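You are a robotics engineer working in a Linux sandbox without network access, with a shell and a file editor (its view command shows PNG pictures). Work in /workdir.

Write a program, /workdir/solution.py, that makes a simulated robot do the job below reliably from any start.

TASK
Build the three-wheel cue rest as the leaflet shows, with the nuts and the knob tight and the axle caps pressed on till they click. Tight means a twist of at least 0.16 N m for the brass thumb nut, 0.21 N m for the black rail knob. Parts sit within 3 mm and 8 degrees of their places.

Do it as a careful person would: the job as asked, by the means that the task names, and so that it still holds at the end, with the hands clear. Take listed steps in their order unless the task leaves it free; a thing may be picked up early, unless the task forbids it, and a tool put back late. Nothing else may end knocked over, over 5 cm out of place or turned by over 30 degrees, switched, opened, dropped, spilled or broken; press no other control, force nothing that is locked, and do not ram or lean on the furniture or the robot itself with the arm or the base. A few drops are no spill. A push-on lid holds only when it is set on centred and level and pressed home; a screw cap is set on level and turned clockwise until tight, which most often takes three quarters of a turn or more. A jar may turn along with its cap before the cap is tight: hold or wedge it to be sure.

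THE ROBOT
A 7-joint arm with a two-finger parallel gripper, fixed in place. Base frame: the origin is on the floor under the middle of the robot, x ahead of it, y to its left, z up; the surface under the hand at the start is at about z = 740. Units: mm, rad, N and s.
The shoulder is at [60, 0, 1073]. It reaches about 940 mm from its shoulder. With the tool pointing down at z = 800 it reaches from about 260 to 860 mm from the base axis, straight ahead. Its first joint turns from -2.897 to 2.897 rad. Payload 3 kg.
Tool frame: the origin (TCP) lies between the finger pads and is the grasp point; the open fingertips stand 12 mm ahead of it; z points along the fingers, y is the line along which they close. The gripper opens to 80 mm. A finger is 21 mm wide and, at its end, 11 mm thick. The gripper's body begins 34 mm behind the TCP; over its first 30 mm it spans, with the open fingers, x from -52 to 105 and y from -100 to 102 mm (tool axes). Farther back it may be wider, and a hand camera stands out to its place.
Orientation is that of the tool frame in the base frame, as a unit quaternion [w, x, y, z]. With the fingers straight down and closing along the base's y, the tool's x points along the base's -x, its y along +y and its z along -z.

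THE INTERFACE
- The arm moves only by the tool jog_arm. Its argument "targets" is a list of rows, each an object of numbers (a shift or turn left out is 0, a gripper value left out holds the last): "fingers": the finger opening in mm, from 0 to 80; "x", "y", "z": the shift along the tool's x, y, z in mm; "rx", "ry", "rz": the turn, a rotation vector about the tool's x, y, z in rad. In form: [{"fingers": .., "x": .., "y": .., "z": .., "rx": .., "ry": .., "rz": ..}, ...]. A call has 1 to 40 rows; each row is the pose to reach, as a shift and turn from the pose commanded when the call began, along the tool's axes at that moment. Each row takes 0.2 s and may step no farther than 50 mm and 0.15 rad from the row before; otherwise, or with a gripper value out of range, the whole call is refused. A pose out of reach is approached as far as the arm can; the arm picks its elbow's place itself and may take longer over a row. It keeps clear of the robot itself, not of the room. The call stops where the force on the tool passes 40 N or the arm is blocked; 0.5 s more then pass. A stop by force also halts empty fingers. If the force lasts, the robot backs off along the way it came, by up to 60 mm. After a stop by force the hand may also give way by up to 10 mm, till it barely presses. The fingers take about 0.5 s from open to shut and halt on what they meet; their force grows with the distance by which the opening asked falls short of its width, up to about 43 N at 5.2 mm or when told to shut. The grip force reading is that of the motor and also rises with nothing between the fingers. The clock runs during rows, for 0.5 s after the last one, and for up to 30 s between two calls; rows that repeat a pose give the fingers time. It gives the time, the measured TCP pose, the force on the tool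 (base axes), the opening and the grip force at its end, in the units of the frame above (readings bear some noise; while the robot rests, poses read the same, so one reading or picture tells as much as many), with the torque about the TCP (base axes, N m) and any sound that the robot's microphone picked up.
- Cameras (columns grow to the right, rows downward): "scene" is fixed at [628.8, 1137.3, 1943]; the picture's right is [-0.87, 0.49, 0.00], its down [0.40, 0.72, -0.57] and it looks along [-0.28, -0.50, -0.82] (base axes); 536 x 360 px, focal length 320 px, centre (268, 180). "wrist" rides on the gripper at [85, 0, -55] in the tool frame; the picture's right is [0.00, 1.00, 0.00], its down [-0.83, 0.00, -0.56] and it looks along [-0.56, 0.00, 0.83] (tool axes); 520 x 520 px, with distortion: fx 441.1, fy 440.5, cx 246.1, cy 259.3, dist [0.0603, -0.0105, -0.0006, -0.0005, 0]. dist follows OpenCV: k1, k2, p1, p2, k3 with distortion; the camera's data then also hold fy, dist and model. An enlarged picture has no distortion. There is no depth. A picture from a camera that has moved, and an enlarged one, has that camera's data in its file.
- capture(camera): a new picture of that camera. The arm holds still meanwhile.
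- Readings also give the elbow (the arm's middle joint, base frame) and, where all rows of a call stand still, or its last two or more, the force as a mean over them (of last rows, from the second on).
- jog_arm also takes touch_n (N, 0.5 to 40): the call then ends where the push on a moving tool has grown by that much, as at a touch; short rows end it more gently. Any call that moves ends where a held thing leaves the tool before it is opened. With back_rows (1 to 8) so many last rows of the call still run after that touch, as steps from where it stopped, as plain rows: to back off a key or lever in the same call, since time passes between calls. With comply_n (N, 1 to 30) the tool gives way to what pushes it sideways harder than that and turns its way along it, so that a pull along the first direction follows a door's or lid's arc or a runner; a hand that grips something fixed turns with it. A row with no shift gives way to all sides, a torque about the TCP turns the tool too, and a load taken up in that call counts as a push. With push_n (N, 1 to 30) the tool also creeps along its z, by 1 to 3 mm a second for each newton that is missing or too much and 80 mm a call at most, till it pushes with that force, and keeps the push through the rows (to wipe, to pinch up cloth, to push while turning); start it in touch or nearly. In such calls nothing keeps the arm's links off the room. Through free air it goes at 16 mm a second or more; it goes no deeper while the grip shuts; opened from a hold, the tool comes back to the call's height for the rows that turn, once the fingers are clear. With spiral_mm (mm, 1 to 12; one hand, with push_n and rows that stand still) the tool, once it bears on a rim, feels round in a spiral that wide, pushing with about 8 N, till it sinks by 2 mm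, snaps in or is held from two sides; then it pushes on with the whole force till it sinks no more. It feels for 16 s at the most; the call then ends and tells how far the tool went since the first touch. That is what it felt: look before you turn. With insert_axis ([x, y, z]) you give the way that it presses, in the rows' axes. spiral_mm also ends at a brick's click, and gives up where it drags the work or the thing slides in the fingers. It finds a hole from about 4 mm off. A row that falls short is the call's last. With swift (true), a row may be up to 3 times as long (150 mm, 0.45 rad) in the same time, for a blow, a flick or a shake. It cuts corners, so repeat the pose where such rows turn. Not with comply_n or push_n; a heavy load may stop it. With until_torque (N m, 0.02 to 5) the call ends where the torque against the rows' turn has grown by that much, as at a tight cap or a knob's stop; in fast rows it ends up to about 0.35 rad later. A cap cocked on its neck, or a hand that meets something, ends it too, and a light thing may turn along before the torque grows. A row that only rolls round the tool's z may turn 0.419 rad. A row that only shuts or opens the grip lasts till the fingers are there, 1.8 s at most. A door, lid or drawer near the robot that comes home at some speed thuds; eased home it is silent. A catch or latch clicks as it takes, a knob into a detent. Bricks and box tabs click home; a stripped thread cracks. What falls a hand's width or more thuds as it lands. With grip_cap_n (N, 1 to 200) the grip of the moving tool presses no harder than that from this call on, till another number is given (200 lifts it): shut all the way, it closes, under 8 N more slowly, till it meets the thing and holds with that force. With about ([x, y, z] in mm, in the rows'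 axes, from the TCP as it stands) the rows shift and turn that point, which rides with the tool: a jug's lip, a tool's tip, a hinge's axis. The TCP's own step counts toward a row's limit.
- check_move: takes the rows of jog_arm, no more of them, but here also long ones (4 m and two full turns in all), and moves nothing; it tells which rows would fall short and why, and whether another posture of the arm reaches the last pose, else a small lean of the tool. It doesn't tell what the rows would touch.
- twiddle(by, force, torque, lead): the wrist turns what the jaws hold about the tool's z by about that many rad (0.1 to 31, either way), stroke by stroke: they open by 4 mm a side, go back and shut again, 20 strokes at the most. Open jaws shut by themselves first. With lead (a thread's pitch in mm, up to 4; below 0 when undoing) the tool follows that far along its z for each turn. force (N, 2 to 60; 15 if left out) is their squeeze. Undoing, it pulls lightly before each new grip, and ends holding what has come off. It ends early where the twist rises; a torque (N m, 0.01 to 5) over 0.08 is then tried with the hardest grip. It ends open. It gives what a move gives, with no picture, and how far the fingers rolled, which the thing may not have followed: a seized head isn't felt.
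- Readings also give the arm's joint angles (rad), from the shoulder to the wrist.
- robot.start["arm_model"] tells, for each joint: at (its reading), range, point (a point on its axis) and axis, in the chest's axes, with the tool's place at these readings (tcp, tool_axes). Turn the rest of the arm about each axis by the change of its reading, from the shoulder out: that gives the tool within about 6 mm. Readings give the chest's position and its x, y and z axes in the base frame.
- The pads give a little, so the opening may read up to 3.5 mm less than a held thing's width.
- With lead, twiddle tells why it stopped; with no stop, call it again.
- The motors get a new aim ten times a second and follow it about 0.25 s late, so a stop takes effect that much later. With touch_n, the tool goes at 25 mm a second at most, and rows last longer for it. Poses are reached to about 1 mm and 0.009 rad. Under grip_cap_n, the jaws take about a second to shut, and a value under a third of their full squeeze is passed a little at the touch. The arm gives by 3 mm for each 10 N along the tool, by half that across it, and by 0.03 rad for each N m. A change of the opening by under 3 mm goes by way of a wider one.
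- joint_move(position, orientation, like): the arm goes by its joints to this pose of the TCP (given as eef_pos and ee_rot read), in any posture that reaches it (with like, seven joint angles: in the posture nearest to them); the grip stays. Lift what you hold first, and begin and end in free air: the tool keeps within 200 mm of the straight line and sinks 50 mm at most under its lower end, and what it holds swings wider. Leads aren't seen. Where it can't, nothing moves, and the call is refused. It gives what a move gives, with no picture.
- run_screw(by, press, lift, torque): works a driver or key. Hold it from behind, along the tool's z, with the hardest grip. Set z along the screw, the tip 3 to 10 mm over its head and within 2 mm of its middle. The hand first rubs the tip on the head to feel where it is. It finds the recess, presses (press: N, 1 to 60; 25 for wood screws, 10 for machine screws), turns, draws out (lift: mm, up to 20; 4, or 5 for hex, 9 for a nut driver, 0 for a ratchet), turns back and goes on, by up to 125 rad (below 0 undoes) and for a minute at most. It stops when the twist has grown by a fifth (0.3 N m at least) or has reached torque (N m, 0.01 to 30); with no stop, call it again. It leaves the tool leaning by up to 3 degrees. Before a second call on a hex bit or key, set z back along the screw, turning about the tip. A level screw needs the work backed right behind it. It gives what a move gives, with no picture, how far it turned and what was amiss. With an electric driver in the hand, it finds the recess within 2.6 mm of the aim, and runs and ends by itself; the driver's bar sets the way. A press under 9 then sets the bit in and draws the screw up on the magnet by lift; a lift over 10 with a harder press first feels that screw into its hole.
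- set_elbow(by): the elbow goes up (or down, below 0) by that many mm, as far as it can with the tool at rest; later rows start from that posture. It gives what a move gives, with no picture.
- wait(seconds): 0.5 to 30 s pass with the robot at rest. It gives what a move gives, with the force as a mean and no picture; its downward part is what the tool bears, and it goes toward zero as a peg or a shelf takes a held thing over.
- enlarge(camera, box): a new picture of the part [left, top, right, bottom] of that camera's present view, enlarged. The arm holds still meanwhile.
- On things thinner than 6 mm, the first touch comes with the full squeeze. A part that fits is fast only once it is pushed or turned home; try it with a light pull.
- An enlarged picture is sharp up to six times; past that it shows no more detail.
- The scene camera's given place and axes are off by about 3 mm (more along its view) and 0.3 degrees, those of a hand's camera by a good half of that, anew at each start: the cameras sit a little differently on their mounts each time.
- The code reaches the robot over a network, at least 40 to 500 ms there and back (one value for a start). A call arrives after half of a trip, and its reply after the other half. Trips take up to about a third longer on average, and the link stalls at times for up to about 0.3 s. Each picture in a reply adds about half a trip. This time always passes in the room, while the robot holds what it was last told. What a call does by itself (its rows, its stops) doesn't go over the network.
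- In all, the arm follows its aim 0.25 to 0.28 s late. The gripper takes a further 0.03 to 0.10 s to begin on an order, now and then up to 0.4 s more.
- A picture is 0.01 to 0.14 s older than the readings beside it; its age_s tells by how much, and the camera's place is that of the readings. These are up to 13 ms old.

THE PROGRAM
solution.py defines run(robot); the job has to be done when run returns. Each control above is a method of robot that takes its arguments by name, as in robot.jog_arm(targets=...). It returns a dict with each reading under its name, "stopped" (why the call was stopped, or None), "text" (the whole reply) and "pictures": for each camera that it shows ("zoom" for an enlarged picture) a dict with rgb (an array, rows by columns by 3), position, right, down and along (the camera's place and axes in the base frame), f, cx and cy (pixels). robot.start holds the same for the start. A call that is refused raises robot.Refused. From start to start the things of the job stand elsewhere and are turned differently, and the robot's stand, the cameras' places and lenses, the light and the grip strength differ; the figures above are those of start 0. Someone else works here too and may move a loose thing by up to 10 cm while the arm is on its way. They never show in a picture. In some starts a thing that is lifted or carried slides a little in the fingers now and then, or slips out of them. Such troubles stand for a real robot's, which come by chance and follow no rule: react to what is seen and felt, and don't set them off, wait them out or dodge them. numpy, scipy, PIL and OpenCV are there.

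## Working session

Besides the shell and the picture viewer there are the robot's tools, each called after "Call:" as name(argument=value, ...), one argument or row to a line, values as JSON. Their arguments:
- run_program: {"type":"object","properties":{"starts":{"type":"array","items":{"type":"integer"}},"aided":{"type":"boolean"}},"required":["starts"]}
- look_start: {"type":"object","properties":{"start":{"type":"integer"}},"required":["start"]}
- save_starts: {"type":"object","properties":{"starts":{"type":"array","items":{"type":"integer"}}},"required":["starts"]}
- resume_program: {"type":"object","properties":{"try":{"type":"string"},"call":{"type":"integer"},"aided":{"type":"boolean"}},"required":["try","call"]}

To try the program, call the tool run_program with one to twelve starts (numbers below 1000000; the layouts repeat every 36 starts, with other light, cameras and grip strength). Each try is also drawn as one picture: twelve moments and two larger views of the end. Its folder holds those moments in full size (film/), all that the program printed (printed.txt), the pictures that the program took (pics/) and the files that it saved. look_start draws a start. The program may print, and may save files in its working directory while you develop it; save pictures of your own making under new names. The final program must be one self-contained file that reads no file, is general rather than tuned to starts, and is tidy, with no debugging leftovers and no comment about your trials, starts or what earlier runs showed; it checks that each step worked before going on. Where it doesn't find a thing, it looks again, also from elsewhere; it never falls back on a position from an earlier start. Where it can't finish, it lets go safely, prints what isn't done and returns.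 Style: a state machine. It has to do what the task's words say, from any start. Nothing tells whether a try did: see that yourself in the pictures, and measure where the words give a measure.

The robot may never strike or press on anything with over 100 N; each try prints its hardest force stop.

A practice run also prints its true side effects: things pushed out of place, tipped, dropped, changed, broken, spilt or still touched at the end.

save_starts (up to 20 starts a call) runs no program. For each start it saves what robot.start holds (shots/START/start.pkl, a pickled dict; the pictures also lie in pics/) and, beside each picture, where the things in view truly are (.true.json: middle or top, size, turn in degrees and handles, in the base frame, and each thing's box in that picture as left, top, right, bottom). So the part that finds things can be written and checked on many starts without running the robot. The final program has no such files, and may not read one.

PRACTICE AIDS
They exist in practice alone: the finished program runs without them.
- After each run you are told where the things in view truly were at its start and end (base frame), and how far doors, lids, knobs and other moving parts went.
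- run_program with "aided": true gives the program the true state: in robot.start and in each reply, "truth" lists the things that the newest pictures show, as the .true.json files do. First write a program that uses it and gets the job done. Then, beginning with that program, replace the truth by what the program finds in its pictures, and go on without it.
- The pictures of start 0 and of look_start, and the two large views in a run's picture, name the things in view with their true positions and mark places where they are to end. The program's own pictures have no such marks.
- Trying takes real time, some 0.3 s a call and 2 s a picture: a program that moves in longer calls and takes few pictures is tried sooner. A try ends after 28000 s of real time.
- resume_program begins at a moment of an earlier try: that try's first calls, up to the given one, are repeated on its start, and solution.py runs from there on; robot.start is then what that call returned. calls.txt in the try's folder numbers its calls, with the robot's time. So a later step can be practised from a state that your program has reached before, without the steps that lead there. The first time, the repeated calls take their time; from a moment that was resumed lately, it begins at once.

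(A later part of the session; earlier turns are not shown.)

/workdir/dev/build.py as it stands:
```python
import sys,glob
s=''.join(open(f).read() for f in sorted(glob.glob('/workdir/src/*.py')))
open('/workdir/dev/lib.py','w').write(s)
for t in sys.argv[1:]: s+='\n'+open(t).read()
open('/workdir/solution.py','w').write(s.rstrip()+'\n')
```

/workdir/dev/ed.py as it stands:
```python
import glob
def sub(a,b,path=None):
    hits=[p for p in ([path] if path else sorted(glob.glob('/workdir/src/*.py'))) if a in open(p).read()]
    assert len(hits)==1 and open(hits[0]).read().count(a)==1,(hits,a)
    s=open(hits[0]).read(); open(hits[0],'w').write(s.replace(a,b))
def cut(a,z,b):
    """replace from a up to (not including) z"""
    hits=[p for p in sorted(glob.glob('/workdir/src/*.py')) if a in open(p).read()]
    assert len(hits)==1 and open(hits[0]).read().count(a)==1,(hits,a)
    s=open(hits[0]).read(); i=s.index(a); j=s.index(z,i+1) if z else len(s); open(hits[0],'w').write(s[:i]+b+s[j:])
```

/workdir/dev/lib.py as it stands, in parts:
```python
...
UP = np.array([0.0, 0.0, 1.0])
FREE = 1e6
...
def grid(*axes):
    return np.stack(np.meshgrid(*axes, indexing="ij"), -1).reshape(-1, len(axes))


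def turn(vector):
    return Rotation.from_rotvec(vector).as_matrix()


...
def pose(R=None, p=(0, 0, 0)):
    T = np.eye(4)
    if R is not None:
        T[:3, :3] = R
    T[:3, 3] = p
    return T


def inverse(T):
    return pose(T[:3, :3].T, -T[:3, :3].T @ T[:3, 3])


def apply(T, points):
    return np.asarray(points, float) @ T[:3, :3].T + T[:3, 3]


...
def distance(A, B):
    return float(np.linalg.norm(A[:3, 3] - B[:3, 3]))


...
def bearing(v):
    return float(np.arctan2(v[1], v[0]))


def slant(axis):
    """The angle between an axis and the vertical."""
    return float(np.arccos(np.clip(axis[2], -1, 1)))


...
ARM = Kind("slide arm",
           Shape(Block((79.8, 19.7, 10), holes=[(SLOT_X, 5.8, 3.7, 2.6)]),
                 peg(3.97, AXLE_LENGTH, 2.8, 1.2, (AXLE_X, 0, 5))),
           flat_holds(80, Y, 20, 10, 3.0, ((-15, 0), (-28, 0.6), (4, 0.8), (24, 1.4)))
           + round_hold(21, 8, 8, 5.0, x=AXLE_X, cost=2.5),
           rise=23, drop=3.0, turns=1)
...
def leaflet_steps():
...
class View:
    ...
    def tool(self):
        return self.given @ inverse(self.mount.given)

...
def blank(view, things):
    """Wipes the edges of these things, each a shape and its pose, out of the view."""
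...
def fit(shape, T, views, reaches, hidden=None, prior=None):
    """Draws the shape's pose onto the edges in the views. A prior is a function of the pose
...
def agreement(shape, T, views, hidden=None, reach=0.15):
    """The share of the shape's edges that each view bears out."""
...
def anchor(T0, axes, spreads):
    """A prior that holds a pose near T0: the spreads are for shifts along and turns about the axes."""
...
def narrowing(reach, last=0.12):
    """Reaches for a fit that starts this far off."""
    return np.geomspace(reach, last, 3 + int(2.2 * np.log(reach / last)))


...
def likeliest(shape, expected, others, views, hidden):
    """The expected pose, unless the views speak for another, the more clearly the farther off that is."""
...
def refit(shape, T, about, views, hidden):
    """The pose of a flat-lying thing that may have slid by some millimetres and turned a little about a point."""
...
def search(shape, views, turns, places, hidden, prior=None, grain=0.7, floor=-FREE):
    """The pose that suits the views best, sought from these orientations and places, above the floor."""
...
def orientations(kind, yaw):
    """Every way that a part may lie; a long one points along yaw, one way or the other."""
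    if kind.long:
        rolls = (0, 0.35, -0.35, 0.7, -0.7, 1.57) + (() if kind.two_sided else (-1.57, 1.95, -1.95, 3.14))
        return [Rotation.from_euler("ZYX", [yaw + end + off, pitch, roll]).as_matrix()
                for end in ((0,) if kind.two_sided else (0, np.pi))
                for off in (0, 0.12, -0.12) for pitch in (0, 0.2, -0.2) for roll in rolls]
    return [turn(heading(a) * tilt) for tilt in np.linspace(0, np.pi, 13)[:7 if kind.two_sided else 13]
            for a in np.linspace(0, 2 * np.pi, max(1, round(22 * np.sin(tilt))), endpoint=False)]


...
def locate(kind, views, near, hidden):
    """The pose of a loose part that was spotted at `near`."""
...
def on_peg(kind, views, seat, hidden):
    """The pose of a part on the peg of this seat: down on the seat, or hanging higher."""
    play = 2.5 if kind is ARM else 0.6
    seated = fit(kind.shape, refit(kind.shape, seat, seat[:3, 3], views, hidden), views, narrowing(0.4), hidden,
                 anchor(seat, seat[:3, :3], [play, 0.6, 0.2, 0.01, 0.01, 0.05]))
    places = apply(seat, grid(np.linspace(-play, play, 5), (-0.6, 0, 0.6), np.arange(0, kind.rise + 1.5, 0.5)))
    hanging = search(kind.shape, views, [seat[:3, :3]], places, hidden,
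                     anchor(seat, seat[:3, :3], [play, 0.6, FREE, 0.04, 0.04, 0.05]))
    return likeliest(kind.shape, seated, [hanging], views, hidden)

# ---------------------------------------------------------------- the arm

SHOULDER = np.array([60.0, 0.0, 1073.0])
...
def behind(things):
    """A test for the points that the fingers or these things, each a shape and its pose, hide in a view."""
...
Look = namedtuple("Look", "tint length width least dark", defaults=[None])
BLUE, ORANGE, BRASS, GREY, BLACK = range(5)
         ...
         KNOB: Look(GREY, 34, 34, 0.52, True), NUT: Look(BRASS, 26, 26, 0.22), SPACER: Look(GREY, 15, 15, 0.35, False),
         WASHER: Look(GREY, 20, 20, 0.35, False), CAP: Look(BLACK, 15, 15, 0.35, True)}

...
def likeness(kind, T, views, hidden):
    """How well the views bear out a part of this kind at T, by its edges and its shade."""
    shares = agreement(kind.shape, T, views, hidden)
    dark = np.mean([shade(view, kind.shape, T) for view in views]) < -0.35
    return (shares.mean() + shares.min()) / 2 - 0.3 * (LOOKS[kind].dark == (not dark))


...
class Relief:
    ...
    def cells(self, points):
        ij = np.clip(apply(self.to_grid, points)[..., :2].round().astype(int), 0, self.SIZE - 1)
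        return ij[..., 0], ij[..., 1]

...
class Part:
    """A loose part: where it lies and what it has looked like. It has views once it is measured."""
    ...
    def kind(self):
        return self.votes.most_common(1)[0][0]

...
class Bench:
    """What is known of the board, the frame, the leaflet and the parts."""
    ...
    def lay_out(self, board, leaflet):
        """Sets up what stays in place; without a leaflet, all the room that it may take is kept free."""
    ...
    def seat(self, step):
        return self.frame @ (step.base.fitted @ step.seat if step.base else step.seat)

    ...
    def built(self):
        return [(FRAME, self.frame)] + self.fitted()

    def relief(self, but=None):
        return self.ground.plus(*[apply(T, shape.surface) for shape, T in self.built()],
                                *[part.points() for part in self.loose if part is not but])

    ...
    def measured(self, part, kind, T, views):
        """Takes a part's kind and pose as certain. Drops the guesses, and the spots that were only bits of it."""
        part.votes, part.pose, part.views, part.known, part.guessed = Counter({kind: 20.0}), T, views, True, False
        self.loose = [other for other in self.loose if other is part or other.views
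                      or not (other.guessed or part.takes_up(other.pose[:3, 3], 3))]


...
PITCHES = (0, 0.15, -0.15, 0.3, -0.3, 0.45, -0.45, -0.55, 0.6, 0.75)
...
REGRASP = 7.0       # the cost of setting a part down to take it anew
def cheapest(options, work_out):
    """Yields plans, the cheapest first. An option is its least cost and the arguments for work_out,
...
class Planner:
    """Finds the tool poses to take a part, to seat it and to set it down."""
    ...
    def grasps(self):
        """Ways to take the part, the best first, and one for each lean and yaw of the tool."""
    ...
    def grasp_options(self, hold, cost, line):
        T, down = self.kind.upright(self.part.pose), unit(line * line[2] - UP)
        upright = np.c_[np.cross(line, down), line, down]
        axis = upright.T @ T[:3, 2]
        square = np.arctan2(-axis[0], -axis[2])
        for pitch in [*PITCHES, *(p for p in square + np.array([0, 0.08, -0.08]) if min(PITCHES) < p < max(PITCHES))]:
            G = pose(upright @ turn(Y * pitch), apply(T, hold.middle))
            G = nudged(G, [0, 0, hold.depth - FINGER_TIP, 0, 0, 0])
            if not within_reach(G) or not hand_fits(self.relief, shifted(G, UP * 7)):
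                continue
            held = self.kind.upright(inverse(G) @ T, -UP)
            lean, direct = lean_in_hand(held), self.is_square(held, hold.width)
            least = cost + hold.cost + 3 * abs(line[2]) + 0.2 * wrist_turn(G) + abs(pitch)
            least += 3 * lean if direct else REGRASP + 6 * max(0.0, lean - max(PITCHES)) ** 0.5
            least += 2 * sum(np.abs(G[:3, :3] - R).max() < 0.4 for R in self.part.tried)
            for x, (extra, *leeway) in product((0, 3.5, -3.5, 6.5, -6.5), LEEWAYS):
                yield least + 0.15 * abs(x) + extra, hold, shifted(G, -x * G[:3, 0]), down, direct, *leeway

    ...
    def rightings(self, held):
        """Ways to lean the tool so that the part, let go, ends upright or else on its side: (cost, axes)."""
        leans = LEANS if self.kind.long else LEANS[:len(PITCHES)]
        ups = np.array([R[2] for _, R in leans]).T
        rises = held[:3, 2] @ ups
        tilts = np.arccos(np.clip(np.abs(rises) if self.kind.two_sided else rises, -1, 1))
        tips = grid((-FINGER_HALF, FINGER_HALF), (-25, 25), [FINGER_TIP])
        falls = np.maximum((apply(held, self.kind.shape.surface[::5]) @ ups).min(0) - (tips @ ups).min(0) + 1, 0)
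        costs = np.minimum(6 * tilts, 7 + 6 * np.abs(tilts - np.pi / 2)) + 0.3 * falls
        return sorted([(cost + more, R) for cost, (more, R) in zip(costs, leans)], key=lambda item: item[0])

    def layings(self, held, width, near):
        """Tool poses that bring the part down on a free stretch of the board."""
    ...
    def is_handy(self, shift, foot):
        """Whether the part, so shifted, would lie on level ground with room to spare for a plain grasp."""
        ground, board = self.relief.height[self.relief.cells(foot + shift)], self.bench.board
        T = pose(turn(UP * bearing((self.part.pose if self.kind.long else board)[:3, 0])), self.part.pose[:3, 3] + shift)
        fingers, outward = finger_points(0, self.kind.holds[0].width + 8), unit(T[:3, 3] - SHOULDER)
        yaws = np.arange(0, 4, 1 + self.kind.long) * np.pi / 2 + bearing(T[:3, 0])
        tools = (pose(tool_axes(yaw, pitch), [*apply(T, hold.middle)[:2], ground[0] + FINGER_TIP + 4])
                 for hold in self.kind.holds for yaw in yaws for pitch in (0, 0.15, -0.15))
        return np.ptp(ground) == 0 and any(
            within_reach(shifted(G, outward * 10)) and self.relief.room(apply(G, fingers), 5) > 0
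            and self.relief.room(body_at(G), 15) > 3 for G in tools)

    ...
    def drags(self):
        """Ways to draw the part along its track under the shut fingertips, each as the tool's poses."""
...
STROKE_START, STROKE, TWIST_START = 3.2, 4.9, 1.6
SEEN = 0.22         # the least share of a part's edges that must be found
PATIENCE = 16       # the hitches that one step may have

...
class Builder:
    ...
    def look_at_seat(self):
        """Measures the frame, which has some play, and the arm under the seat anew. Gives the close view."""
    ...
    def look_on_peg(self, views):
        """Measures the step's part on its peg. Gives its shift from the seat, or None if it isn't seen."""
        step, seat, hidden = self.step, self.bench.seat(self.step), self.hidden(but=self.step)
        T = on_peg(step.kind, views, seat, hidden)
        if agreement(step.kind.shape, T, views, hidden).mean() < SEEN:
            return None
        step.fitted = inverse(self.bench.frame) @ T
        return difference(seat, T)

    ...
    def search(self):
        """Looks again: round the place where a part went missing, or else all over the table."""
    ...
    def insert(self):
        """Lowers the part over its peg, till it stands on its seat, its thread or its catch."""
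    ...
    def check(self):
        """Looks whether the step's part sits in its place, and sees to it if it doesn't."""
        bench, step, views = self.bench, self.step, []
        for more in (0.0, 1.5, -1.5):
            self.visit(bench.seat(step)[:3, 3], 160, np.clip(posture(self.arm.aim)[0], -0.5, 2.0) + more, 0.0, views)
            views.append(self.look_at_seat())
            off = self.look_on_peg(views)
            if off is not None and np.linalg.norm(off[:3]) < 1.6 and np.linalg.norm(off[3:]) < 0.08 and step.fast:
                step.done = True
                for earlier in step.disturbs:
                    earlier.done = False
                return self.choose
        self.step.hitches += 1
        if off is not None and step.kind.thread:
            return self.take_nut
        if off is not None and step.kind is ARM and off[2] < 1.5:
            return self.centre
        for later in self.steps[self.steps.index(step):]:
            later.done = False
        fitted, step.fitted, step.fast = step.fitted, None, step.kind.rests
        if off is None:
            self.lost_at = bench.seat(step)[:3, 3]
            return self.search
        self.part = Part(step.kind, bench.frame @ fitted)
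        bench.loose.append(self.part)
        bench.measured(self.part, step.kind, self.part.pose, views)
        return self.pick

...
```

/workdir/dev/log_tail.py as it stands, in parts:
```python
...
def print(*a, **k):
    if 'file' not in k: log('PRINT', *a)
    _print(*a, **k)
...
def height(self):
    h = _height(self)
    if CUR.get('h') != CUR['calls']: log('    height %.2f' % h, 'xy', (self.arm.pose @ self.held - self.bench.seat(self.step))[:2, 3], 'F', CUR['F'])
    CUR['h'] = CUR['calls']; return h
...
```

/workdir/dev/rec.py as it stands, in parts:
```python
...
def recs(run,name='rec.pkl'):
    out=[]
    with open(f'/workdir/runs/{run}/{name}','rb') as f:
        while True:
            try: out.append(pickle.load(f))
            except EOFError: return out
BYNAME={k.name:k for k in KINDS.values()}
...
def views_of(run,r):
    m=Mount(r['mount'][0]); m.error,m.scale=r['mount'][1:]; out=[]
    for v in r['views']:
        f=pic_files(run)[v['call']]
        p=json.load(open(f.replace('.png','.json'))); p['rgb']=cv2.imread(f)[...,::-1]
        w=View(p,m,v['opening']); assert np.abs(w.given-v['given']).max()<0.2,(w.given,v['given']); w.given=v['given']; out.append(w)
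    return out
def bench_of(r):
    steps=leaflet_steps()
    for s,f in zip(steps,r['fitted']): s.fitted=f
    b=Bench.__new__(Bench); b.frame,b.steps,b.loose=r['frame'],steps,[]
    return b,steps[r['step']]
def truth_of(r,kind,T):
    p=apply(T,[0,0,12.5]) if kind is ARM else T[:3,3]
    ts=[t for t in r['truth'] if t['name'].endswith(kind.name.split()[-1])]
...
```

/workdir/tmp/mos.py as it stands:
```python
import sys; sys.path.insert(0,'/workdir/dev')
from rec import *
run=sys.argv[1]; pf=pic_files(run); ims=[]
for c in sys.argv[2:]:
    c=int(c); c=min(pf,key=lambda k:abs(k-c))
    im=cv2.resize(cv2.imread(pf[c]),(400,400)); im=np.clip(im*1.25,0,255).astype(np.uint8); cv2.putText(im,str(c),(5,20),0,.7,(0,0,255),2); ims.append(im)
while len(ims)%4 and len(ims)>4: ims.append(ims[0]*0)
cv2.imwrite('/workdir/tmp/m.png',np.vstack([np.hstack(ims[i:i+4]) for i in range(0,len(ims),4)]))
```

```bash
cd /workdir && export OMP_NUM_THREADS=1 OPENBLAS_NUM_THREADS=1 && cat > tmp/p.py <<'E'
import sys; sys.path.insert(0,'/workdir/dev')
from ed import *
sub('''    play = 2.5 if kind is ARM else 0.6
    seated = fit(kind.shape, refit(kind.shape, seat, seat[:3, 3], views, hidden), views, narrowing(0.4), hidden,
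                 anchor(seat, seat[:3, :3], [play, 0.6, 0.2, 0.01, 0.01, 0.05]))
    places = apply(seat, grid(np.linspace(-play, play, 5), (-0.6, 0, 0.6), np.arange(0, kind.rise + 1.5, 0.5)))
    hanging = search(kind.shape, views, [seat[:3, :3]], places, hidden,
                     anchor(seat, seat[:3, :3], [play, 0.6, FREE, 0.04, 0.04, 0.05]))
    return likeliest(kind.shape, seated, [hanging], views, hidden)
''','''    play = 2.5 if kind is ARM else 0.6
    places = apply(seat, grid(np.linspace(-play, play, 5), (-0.6, 0, 0.6), np.arange(0, kind.rise + 1.5, 0.5)))
    hanging = search(kind.shape, views, [seat[:3, :3]], places, hidden,
                     anchor(seat, seat[:3, :3], [play, 0.6, FREE, 0.04, 0.04, 0.05]))
    if kind.thread:
        return hanging
    seated = fit(kind.shape, refit(kind.shape, seat, seat[:3, 3], views, hidden), views, narrowing(0.4), hidden,
                 anchor(seat, seat[:3, :3], [play, 0.6, 0.2, 0.01, 0.01, 0.05]))
    return likeliest(kind.shape, seated, [hanging], views, hidden)
''')
sub('''        if agreement(step.kind.shape, T, views, hidden).mean() < SEEN:
            return None''','''        if sorted(agreement(step.kind.shape, T, views, hidden))[-2:][0] < WELL_SEEN:
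            return None''')
sub('''SEEN = 0.22         # the least share of a part's edges that must be found
PATIENCE = 16       # the hitches that one step may have''','''SEEN, WELL_SEEN = 0.22, 0.3     # the shares of a part's edges that must be found
PATIENCE = 16                   # the hitches that one step may have''')
sub('''            views.append(self.look_at_seat())
            off = self.look_on_peg(views)
''','''            views.append(self.look_at_seat())
            off = self.look_on_peg(views) if len(views) > 1 else None
''')
sub('''        """Looks whether the step's part sits in its place, and sees to it if it doesn't."""''',
'''        """Looks from two or three sides whether the step's part sits in its place, and sees to it if it doesn't."""''')
sub("WASHER: Look(GREY, 20, 20, 0.35, False)","WASHER: Look(GREY, 20, 20, 0.35)")
sub("for view in views]) < -0.35","for view in views]) < -0.4")
sub('''        costs = np.minimum(6 * tilts, 7 + 6 * np.abs(tilts - np.pi / 2)) + 0.3 * falls
''','''        costs = np.minimum(6 * tilts, 7 + 6 * np.abs(tilts - np.pi / 2)) + 0.3 * falls
        costs += 12 * self.kind.long * (held[:3, 0] @ ups) ** 2
''')
sub('''            least += 3 * lean if direct else REGRASP + 6 * max(0.0, lean - max(PITCHES)) ** 0.5
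''','''            least += 3 * lean if direct else REGRASP + 6 * (hold.normal is None) * max(0.0, lean - max(PITCHES)) ** 0.5
''')
E
python3 tmp/p.py && python3 dev/build.py && cat dev/t_plan2.py | head -40
```

```text
import sys
sys.path.insert(0,'/workdir/dev')
from t_plan import *
def show(b,pl,T,G=None,op=0):
    h=pl.relief.plus(apply(T,pl.kind.shape.surface)).height; c=np.array(pl.relief.cells(T[:3,3]))
    im=cv2.applyColorMap(np.clip((h-738)*5,0,255).astype(np.uint8),cv2.COLORMAP_JET)
    i,j=pl.relief.cells(apply(T,pl.kind.shape.surface)); im[i,j]=255
    if G is not None: i,j=pl.relief.cells(apply(G,finger_points(op,op))); im[i,j]=0
    im=np.pad(im,((100,100),(100,100),(0,0)))[c[0]:c[0]+200,c[1]:c[1]+200]
    return cv2.resize(im,(300,300),interpolation=cv2.INTER_NEAREST)
ims=[]
for a in sys.argv[1:]:
    s,n=map(int,a.split(':')); b,ms=scene(s)
    for idx,step in enumerate(b.steps):
        k=step.kind; p=[p for p in b.loose if p.kind is k][0]; mm=[m for m in ms if m[0] is k and np.linalg.norm(m[1][:2,3]-p.pose[:2,3])<15]
        if mm: T=mm[0][1]
        else: T=p.pose.copy(); T[2,3]=0; T[2,3]=b.ground.widened(3)[b.ground.cells(T[:3,3])]-k.bottom(T)
        b.measured(p,k,k.upright(T),[1])
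        if idx==n:
            pl=Planner(b,step,p); im=show(b,pl,p.pose); cv2.putText(im,f'{a} r{np.hypot(*(T[:2,3]-SHOULDER[:2])):.0f} z{k.bottom(p.pose):.1f}',(2,14),0,.5,(255,255,255)); ims.append(im); break
        b.loose.remove(p); step.fitted=inverse(b.frame)@b.seat(step)
sheet(ims,5,'/workdir/tmp/a.jpg')
```

```bash
cd /workdir && export OMP_NUM_THREADS=1 OPENBLAS_NUM_THREADS=1 && cat > dev/t_case.py <<'E'
"""usage: t_case.py run:call ... ; plans for the part located at that call"""
import sys; sys.path.insert(0,'/workdir/dev')
from rec import *
def case(run,call):
    r=[r for r in recs(run) if r['what']=='locate' and r['views'][-1]['call']==call]
    st=[s for s in recs(run,'state.pkl') if s['call']<=call][-1]
    steps=leaflet_steps()
    for s,f in zip(steps,r[0]['fitted']): s.fitted=f
    step=steps[r[0]['step']]; r=[x for x in r if x['kind']==step.kind.name][0]
    b=Bench(r['frame'],steps); b.lay_out(st['board'],st['leaflet'])
    b.loose=[Part(BYNAME[k],T) for k,T in st['loose'] if distance(T,r['near'])>25]
    p=Part(step.kind,r['out']); b.loose.append(p); b.measured(p,step.kind,r['out'],[1])
    return b,step,p
if __name__=='__main__':
  for a in sys.argv[1:]:
    run,call=a.split(':'); b,step,p=case(run,int(call)); t=time.time()
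    print(a,step.kind.name,'at',apply(inverse(b.frame),p.pose[:3,3]).round(),'x',p.pose[2,0].round(2),'y',p.pose[2,1].round(2),'z',p.pose[2,2].round(2))
    for g in islice(Planner(b,step,p).grasps(),2):
        print('  grasp w',g.width,g.opening,'lean %.2f'%slant(-g.tool[:3,2]),'held',g.held[:3,3],'%.0fs'%(time.time()-t))
        b.loose.remove(p)
        for L in islice(Planner(b,step,None).layings(g.held,g.width,g.tool[:3,3]),1): print('    lay ups',(L@g.held)[2,:3],'lean %.2f'%slant(-L[:3,2]))
        b.loose.append(p)
    for d in islice(Planner(b,step,p).drags(),1): print('  drag',len(d),(d[-1]-d[0])[:3,3])
E
grep "locate slide" runs/021_start8/log.txt | sed -n 3,6p | cut -c1-150; grep "locate clamp" runs/021_start12/log.txt | cut -c1-170 | head; python3 dev/t_case.py 021_start19:134 021_start17:159
```

```text
  452   229 #125     locate slide arm [ 17.71 657.35 751.34] tilt 13 ag [0.58 0.64] spot [ 1.14 -0.54] truth d [ 0.26 -0.38  0.49] tilt 13
  782   331 #165     locate slide arm [297.4  481.19 780.62] tilt 160 ag [0.29 0.13] spot [-4.16 -1.87] truth d [-5.41 -5.76 28.12] tilt 31
  836   373 #177     locate slide arm [230.59 351.18 784.12] tilt 119 ag [0.26 0.15] spot [-8.48 -9.34] truth d [69.11 75.55 -0.02] tilt 0
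 1086   478 #228     locate slide arm [303.54 477.24 781.41] tilt 26 ag [0.18 0.23] spot [-3.65  2.99] truth d [-4.33  4.13  4.33] tilt 31
 5835  2488 #1543     locate clamp bar [870.42 -14.18 750.7 ] tilt 10 ag [0.54 0.53] spot [0.53 0.51] truth d [0.58 0.18 0.3 ] tilt 10
 6040  2596 #1604     locate clamp bar [ 476.94 -557.3   770.18] tilt 23 ag [0.1  0.09] spot [-4.19 -4.81] 
 6118  2634 #1630     locate clamp bar [ 476.98 -572.45  778.85] tilt 19 ag [0.11 0.2 ] spot [-6.5   9.97] 
 6227  2697 #1674     locate clamp bar [ 470.37 -573.74  781.09] tilt 23 ag [0.09 0.18] spot [ 0.02 10.96] 
 6291  2730 #1701     locate clamp bar [ 472.72 -563.91  782.86] tilt 12 ag [0.12 0.11] spot [-2.36  1.41] 
 6417  2802 #1742     locate clamp bar [ 468.61 -574.75  780.59] tilt 23 ag [0.12 0.08] spot [ 1.88 12.29] 
 6482  2837 #1769     locate clamp bar [ 468.84 -571.53  780.68] tilt 12 ag [0.13 0.13] spot [1.4 8.9] 
 6606  2895 #1810     locate clamp bar [ 481.44 -566.47  765.21] tilt 21 ag [0.1 0.1] spot [-11.02   3.86] 
 6664  2926 #1836     locate clamp bar [ 469.91 -575.47  781.73] tilt 20 ag [0.17 0.19] spot [ 0.28 12.75] 
 6782  2996 #1877     locate clamp bar [ 464.33 -564.79  784.48] tilt 22 ag [0.11 0.17] spot [5.98 2.25] 
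021_start19:134 slide arm at [-15.  52.  12.] x -0.19 y 0.0 z -0.98
  grasp w 20 32 lean 0.00 held [-14.727   0.     11.848] 25s
    lay ups [-0.036 -0.479 -0.877] lean 0.52
  grasp w 20 32 lean 0.15 held [-14.987  -0.      9.615] 26s
    lay ups [-0.036  0.479 -0.877] lean 0.50
  drag 11 [-75.983  68.019   0.05 ]
021_start17:159 slide arm at [-10.  10.   7.] x -0.24 y 0.97 z 0.02
  drag 3 [-0.006 16.971 -0.006]
```

```bash
cd /workdir && python3 tmp/mos.py 021_start8 160 165 224 228 && cp tmp/m.png tmp/m1.png && python3 tmp/mos.py 021_start12 1566 1599 1600 1604 && python3 -c "
import cv2,numpy as np
cv2.imwrite('/workdir/tmp/m.png',np.vstack([cv2.imread('/workdir/tmp/m1.png'),cv2.imread('/workdir/tmp/m.png')]))"; W=150 dev/lq 021_start8 139 470 | grep -v "guess\|{'wheel\|joint_move\|touch_n\|SEARCH\|COMB" | head -30
```

```text
#139 XDROP from [-8.67 45.06] now [([30.0, 50.0, 17.0], 0), ([-14.0, 37.0, 36.0], 31), ([-58.0, -1.0, 17.0], 0)]
#140 PRINT slide arm: test drop
#140 RECOVER 2 slide arm hitches 1 q [ 0.64 0.48 0.51 2.12 -0.5 0.81 -1.88] elbow z 1320.4
#165 locate slide arm [297.4 481.19 780.62] tilt 160 ag [0.29 0.13] spot [-4.16 -1.87] truth d [-5.41 -5.76 28.12] tilt 31
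#177 locate slide arm [230.59 351.18 784.12] tilt 119 ag [0.26 0.15] spot [-8.48 -9.34] truth d [69.11 75.55 -0.02] tilt 0
#228 locate slide arm [303.54 477.24 781.41] tilt 26 ag [0.18 0.23] spot [-3.65 2.99] truth d [-4.33 4.13 4.33] tilt 31
#236 locate slide arm [254.29 386.18 743.08] tilt 0 ag [0.24 0.23] spot [-7.91 12.24] truth d [37.69 32.76 22.42] tilt 0
#244 locate slide arm [421.94 511.33 755.63] tilt 84 ag [0.15 0.22] spot [ 5.01 -6.47]
#296 locate slide arm [291.35 480.72 774.73] tilt 168 ag [0.28 0.05] spot [ 2.63 -0.98]
#304 locate slide arm [232.02 349.64 783.85] tilt 119 ag [0.26 0.15] spot [-10.23 -7.33] truth d [67.67 77.06 0.29] tilt 0
#365 locate slide arm [304.94 482.76 764.24] tilt 168 ag [0.1 0.06] spot [-5.29 -2.55]
#373 locate slide arm [422.48 516.32 762.17] tilt 169 ag [0.17 0.26] spot [-0.73 -6.22] truth d [-106.37 2. 28.11] tilt 0
#381 locate slide arm [244.56 396.61 749.4 ] tilt 24 ag [0.32 0.15] spot [1.98 2.08] truth d [51.02 25.87 17.14] tilt 0
#432 locate slide arm [302.22 481.14 785.67] tilt 152 ag [0.48 0.25] spot [-8.58 -1.01] truth d [-11.7 -6.4 22.34] tilt 31
#432 grasp w 20 32 yaw -0.70 lean 0.75 held [-8.39 0. -5.14] [-0.95 -0. ] r 531
#442 in_hand [0.17 0.21 6.54] moved [ 8.71 0.21 11.54] axis [-0.93 -0. ] ag [0.6] w 19.3 truth d [-9.4 -3.97 22.87] tilt 27
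#442 LAY_DOWN 2 slide arm hitches 9
#456 locate slide arm [148.7 618.16 772.96] tilt 90 ag [0.12 0.21] spot [ 0.77 -0.72]
#467 locate slide arm [144.79 628.94 770. ] tilt 180 ag [0.32 0.06] spot [ 4.68 -11.51]
```

View /workdir/tmp/m.png

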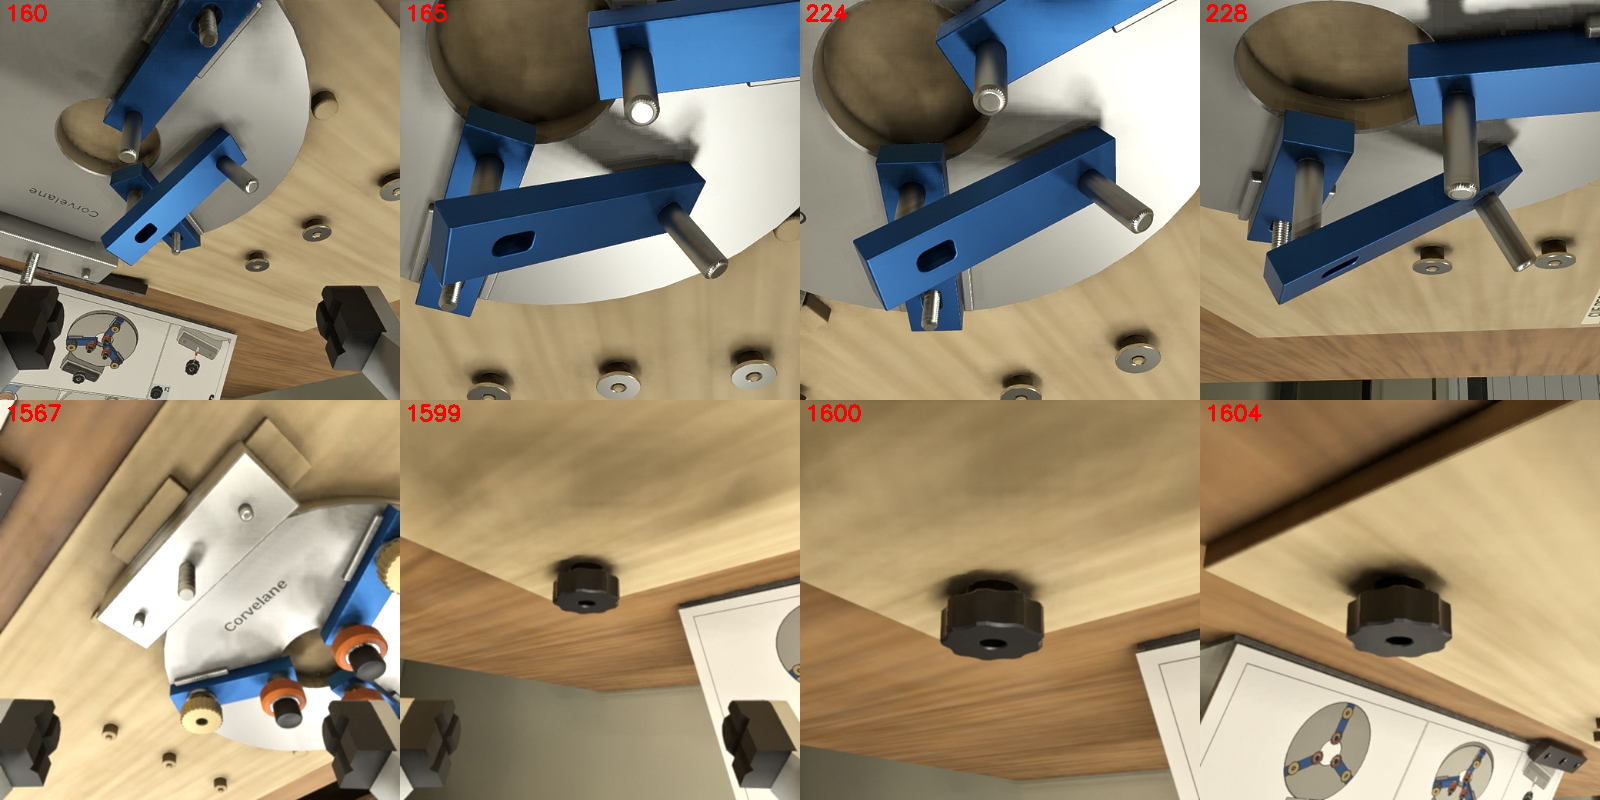

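```bash
cd /workdir && export OMP_NUM_THREADS=1 OPENBLAS_NUM_THREADS=1 && cat > tmp/p.py <<'E'
import sys; sys.path.insert(0,'/workdir/dev')
from ed import *
sub("for pitch in (0, 0.2, -0.2) for roll in rolls]","for pitch in np.arange(-3, 4) * 0.18 for roll in rolls]")
E
python3 tmp/p.py && python3 dev/build.py && cat > dev/t_loc.py <<'E'
import sys; sys.path.insert(0,'/workdir/dev')
from rec import *
from multiprocessing import Pool
def job(a):
    run,call,r=a; k=BYNAME[r['kind']]; b,step=bench_of(r); hidden=behind(b.built()); views=[blank(v,b.built()) for v in views_of(run,r)]; t=time.time()
    T=locate(k,views,r['near'],hidden); return run,call,k.name,'%.0fs'%(time.time()-t),'tilt %.0f'%np.degrees(slant(T[:3,2])),agreement(k.shape,T,views,hidden),truth_of(r,k,T),'was',truth_of(r,k,r['out'])[0]
if __name__=='__main__':
    J=[]
    for a in sys.argv[1:]:
        run,calls=a.split(':'); calls=list(map(int,calls.split(',')))
        J+=[(run,r['views'][-1]['call'],r) for r in recs(run) if r['what']=='locate' and r['views'][-1]['call'] in calls and BYNAME[r['kind']].long]
    for x in Pool(2).map(job,J): print(*x)
E
python3 dev/t_loc.py 021_start8:125,165,228,296,365,432 021_start12:1543
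```

```text
021_start8 125 slide arm 6s tilt 13 [0.58  0.642] (array([ 0.261, -0.384,  0.486]), 13) was [ 0.261 -0.384  0.485]
021_start8 165 slide arm 51s tilt 31 [0.518 0.51 ] (array([ 0.569, -0.202, -0.03 ]), 31) was [-5.408 -5.76  28.117]
021_start8 228 slide arm 51s tilt 31 [0.581 0.523] (array([ 0.624, -0.307,  0.259]), 31) was [-4.334  4.127  4.328]
021_start8 296 slide arm 40s tilt 31 [0.574 0.561] (array([ 0.892, -0.445,  0.423]), 31) was [ 2.098 -4.246 34.494]
021_start8 365 slide arm 47s tilt 31 [0.558 0.539] (array([ 0.689, -0.512,  0.281]), 31) was [-6.582 -4.829 44.997]
021_start8 432 slide arm 49s tilt 31 [0.558 0.532] (array([ 0.557, -0.341,  0.027]), 31) was [-11.696  -6.396  22.342]
021_start12 1543 clamp bar 4s tilt 12 [0.637 0.623] (array([0.492, 0.208, 0.005]), 10) was [0.58  0.181 0.303]
```

```bash
cd /workdir && python3 dev/undef.py; awk 'length>120{print FILENAME": "FNR": "$0}' src/*.py
```

```text
undefined set()
unused {'_'}
unused attrs set()
self undefined set()
long [1357, 1501, 1824] lines 2068
src/70_plans.py: 59:     return cheapest([(abs(more_yaw) + 2 * abs(more_pitch) + 4 * (far - 1), away * far, yaw + more_yaw, pitch + more_pitch)
src/70_plans.py: 203:         T = pose(turn(UP * bearing((self.part.pose if self.kind.long else board)[:3, 0])), self.part.pose[:3, 3] + shift)
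src/80_builder.py: 264:         T = fit(kind.shape, part.pose, [view], narrowing(0.6), hidden, anchor(part.pose, np.eye(3), [0.4] * 3 + [0.03] * 3))
```

```bash
cd /workdir && cat > tmp/p.py <<'E'
import sys; sys.path.insert(0,'/workdir/dev')
from ed import *
sub('''    return cheapest([(abs(more_yaw) + 2 * abs(more_pitch) + 4 * (far - 1), away * far, yaw + more_yaw, pitch + more_pitch)
                     for more_yaw in np.arange(-7, 8) * 0.4 for more_pitch in np.arange(-4, 3) * 0.15
''','''    return cheapest([(abs(swing) + 2 * abs(nod) + 4 * (far - 1), away * far, yaw + swing, pitch + nod)
                     for swing in np.arange(-7, 8) * 0.4 for nod in np.arange(-4, 3) * 0.15
''')
sub('''        ground, board = self.relief.height[self.relief.cells(foot + shift)], self.bench.board
        T = pose(turn(UP * bearing((self.part.pose if self.kind.long else board)[:3, 0])), self.part.pose[:3, 3] + shift)
''','''        ground = self.relief.height[self.relief.cells(foot + shift)]
        along = (self.part.pose if self.kind.long else self.bench.board)[:3, 0]
        T = pose(turn(UP * bearing(along)), self.part.pose[:3, 3] + shift)
''')
sub('''        T = fit(kind.shape, part.pose, [view], narrowing(0.6), hidden, anchor(part.pose, np.eye(3), [0.4] * 3 + [0.03] * 3))
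''','''        unmoved = anchor(part.pose, np.eye(3), [0.4] * 3 + [0.03] * 3)
        T = fit(kind.shape, part.pose, [view], narrowing(0.6), hidden, unmoved)
''')
E
python3 tmp/p.py && python3 dev/build.py dev/log_tail.py && python3 dev/undef.py; df -h /workdir | tail -1; du -sh runs
```

```text
undefined set()
unused {'_'}
unused attrs set()
self undefined set()
long [] lines 2070
/dev/vda        252G  3.6G   78G   5% /
2.2G	runs
```

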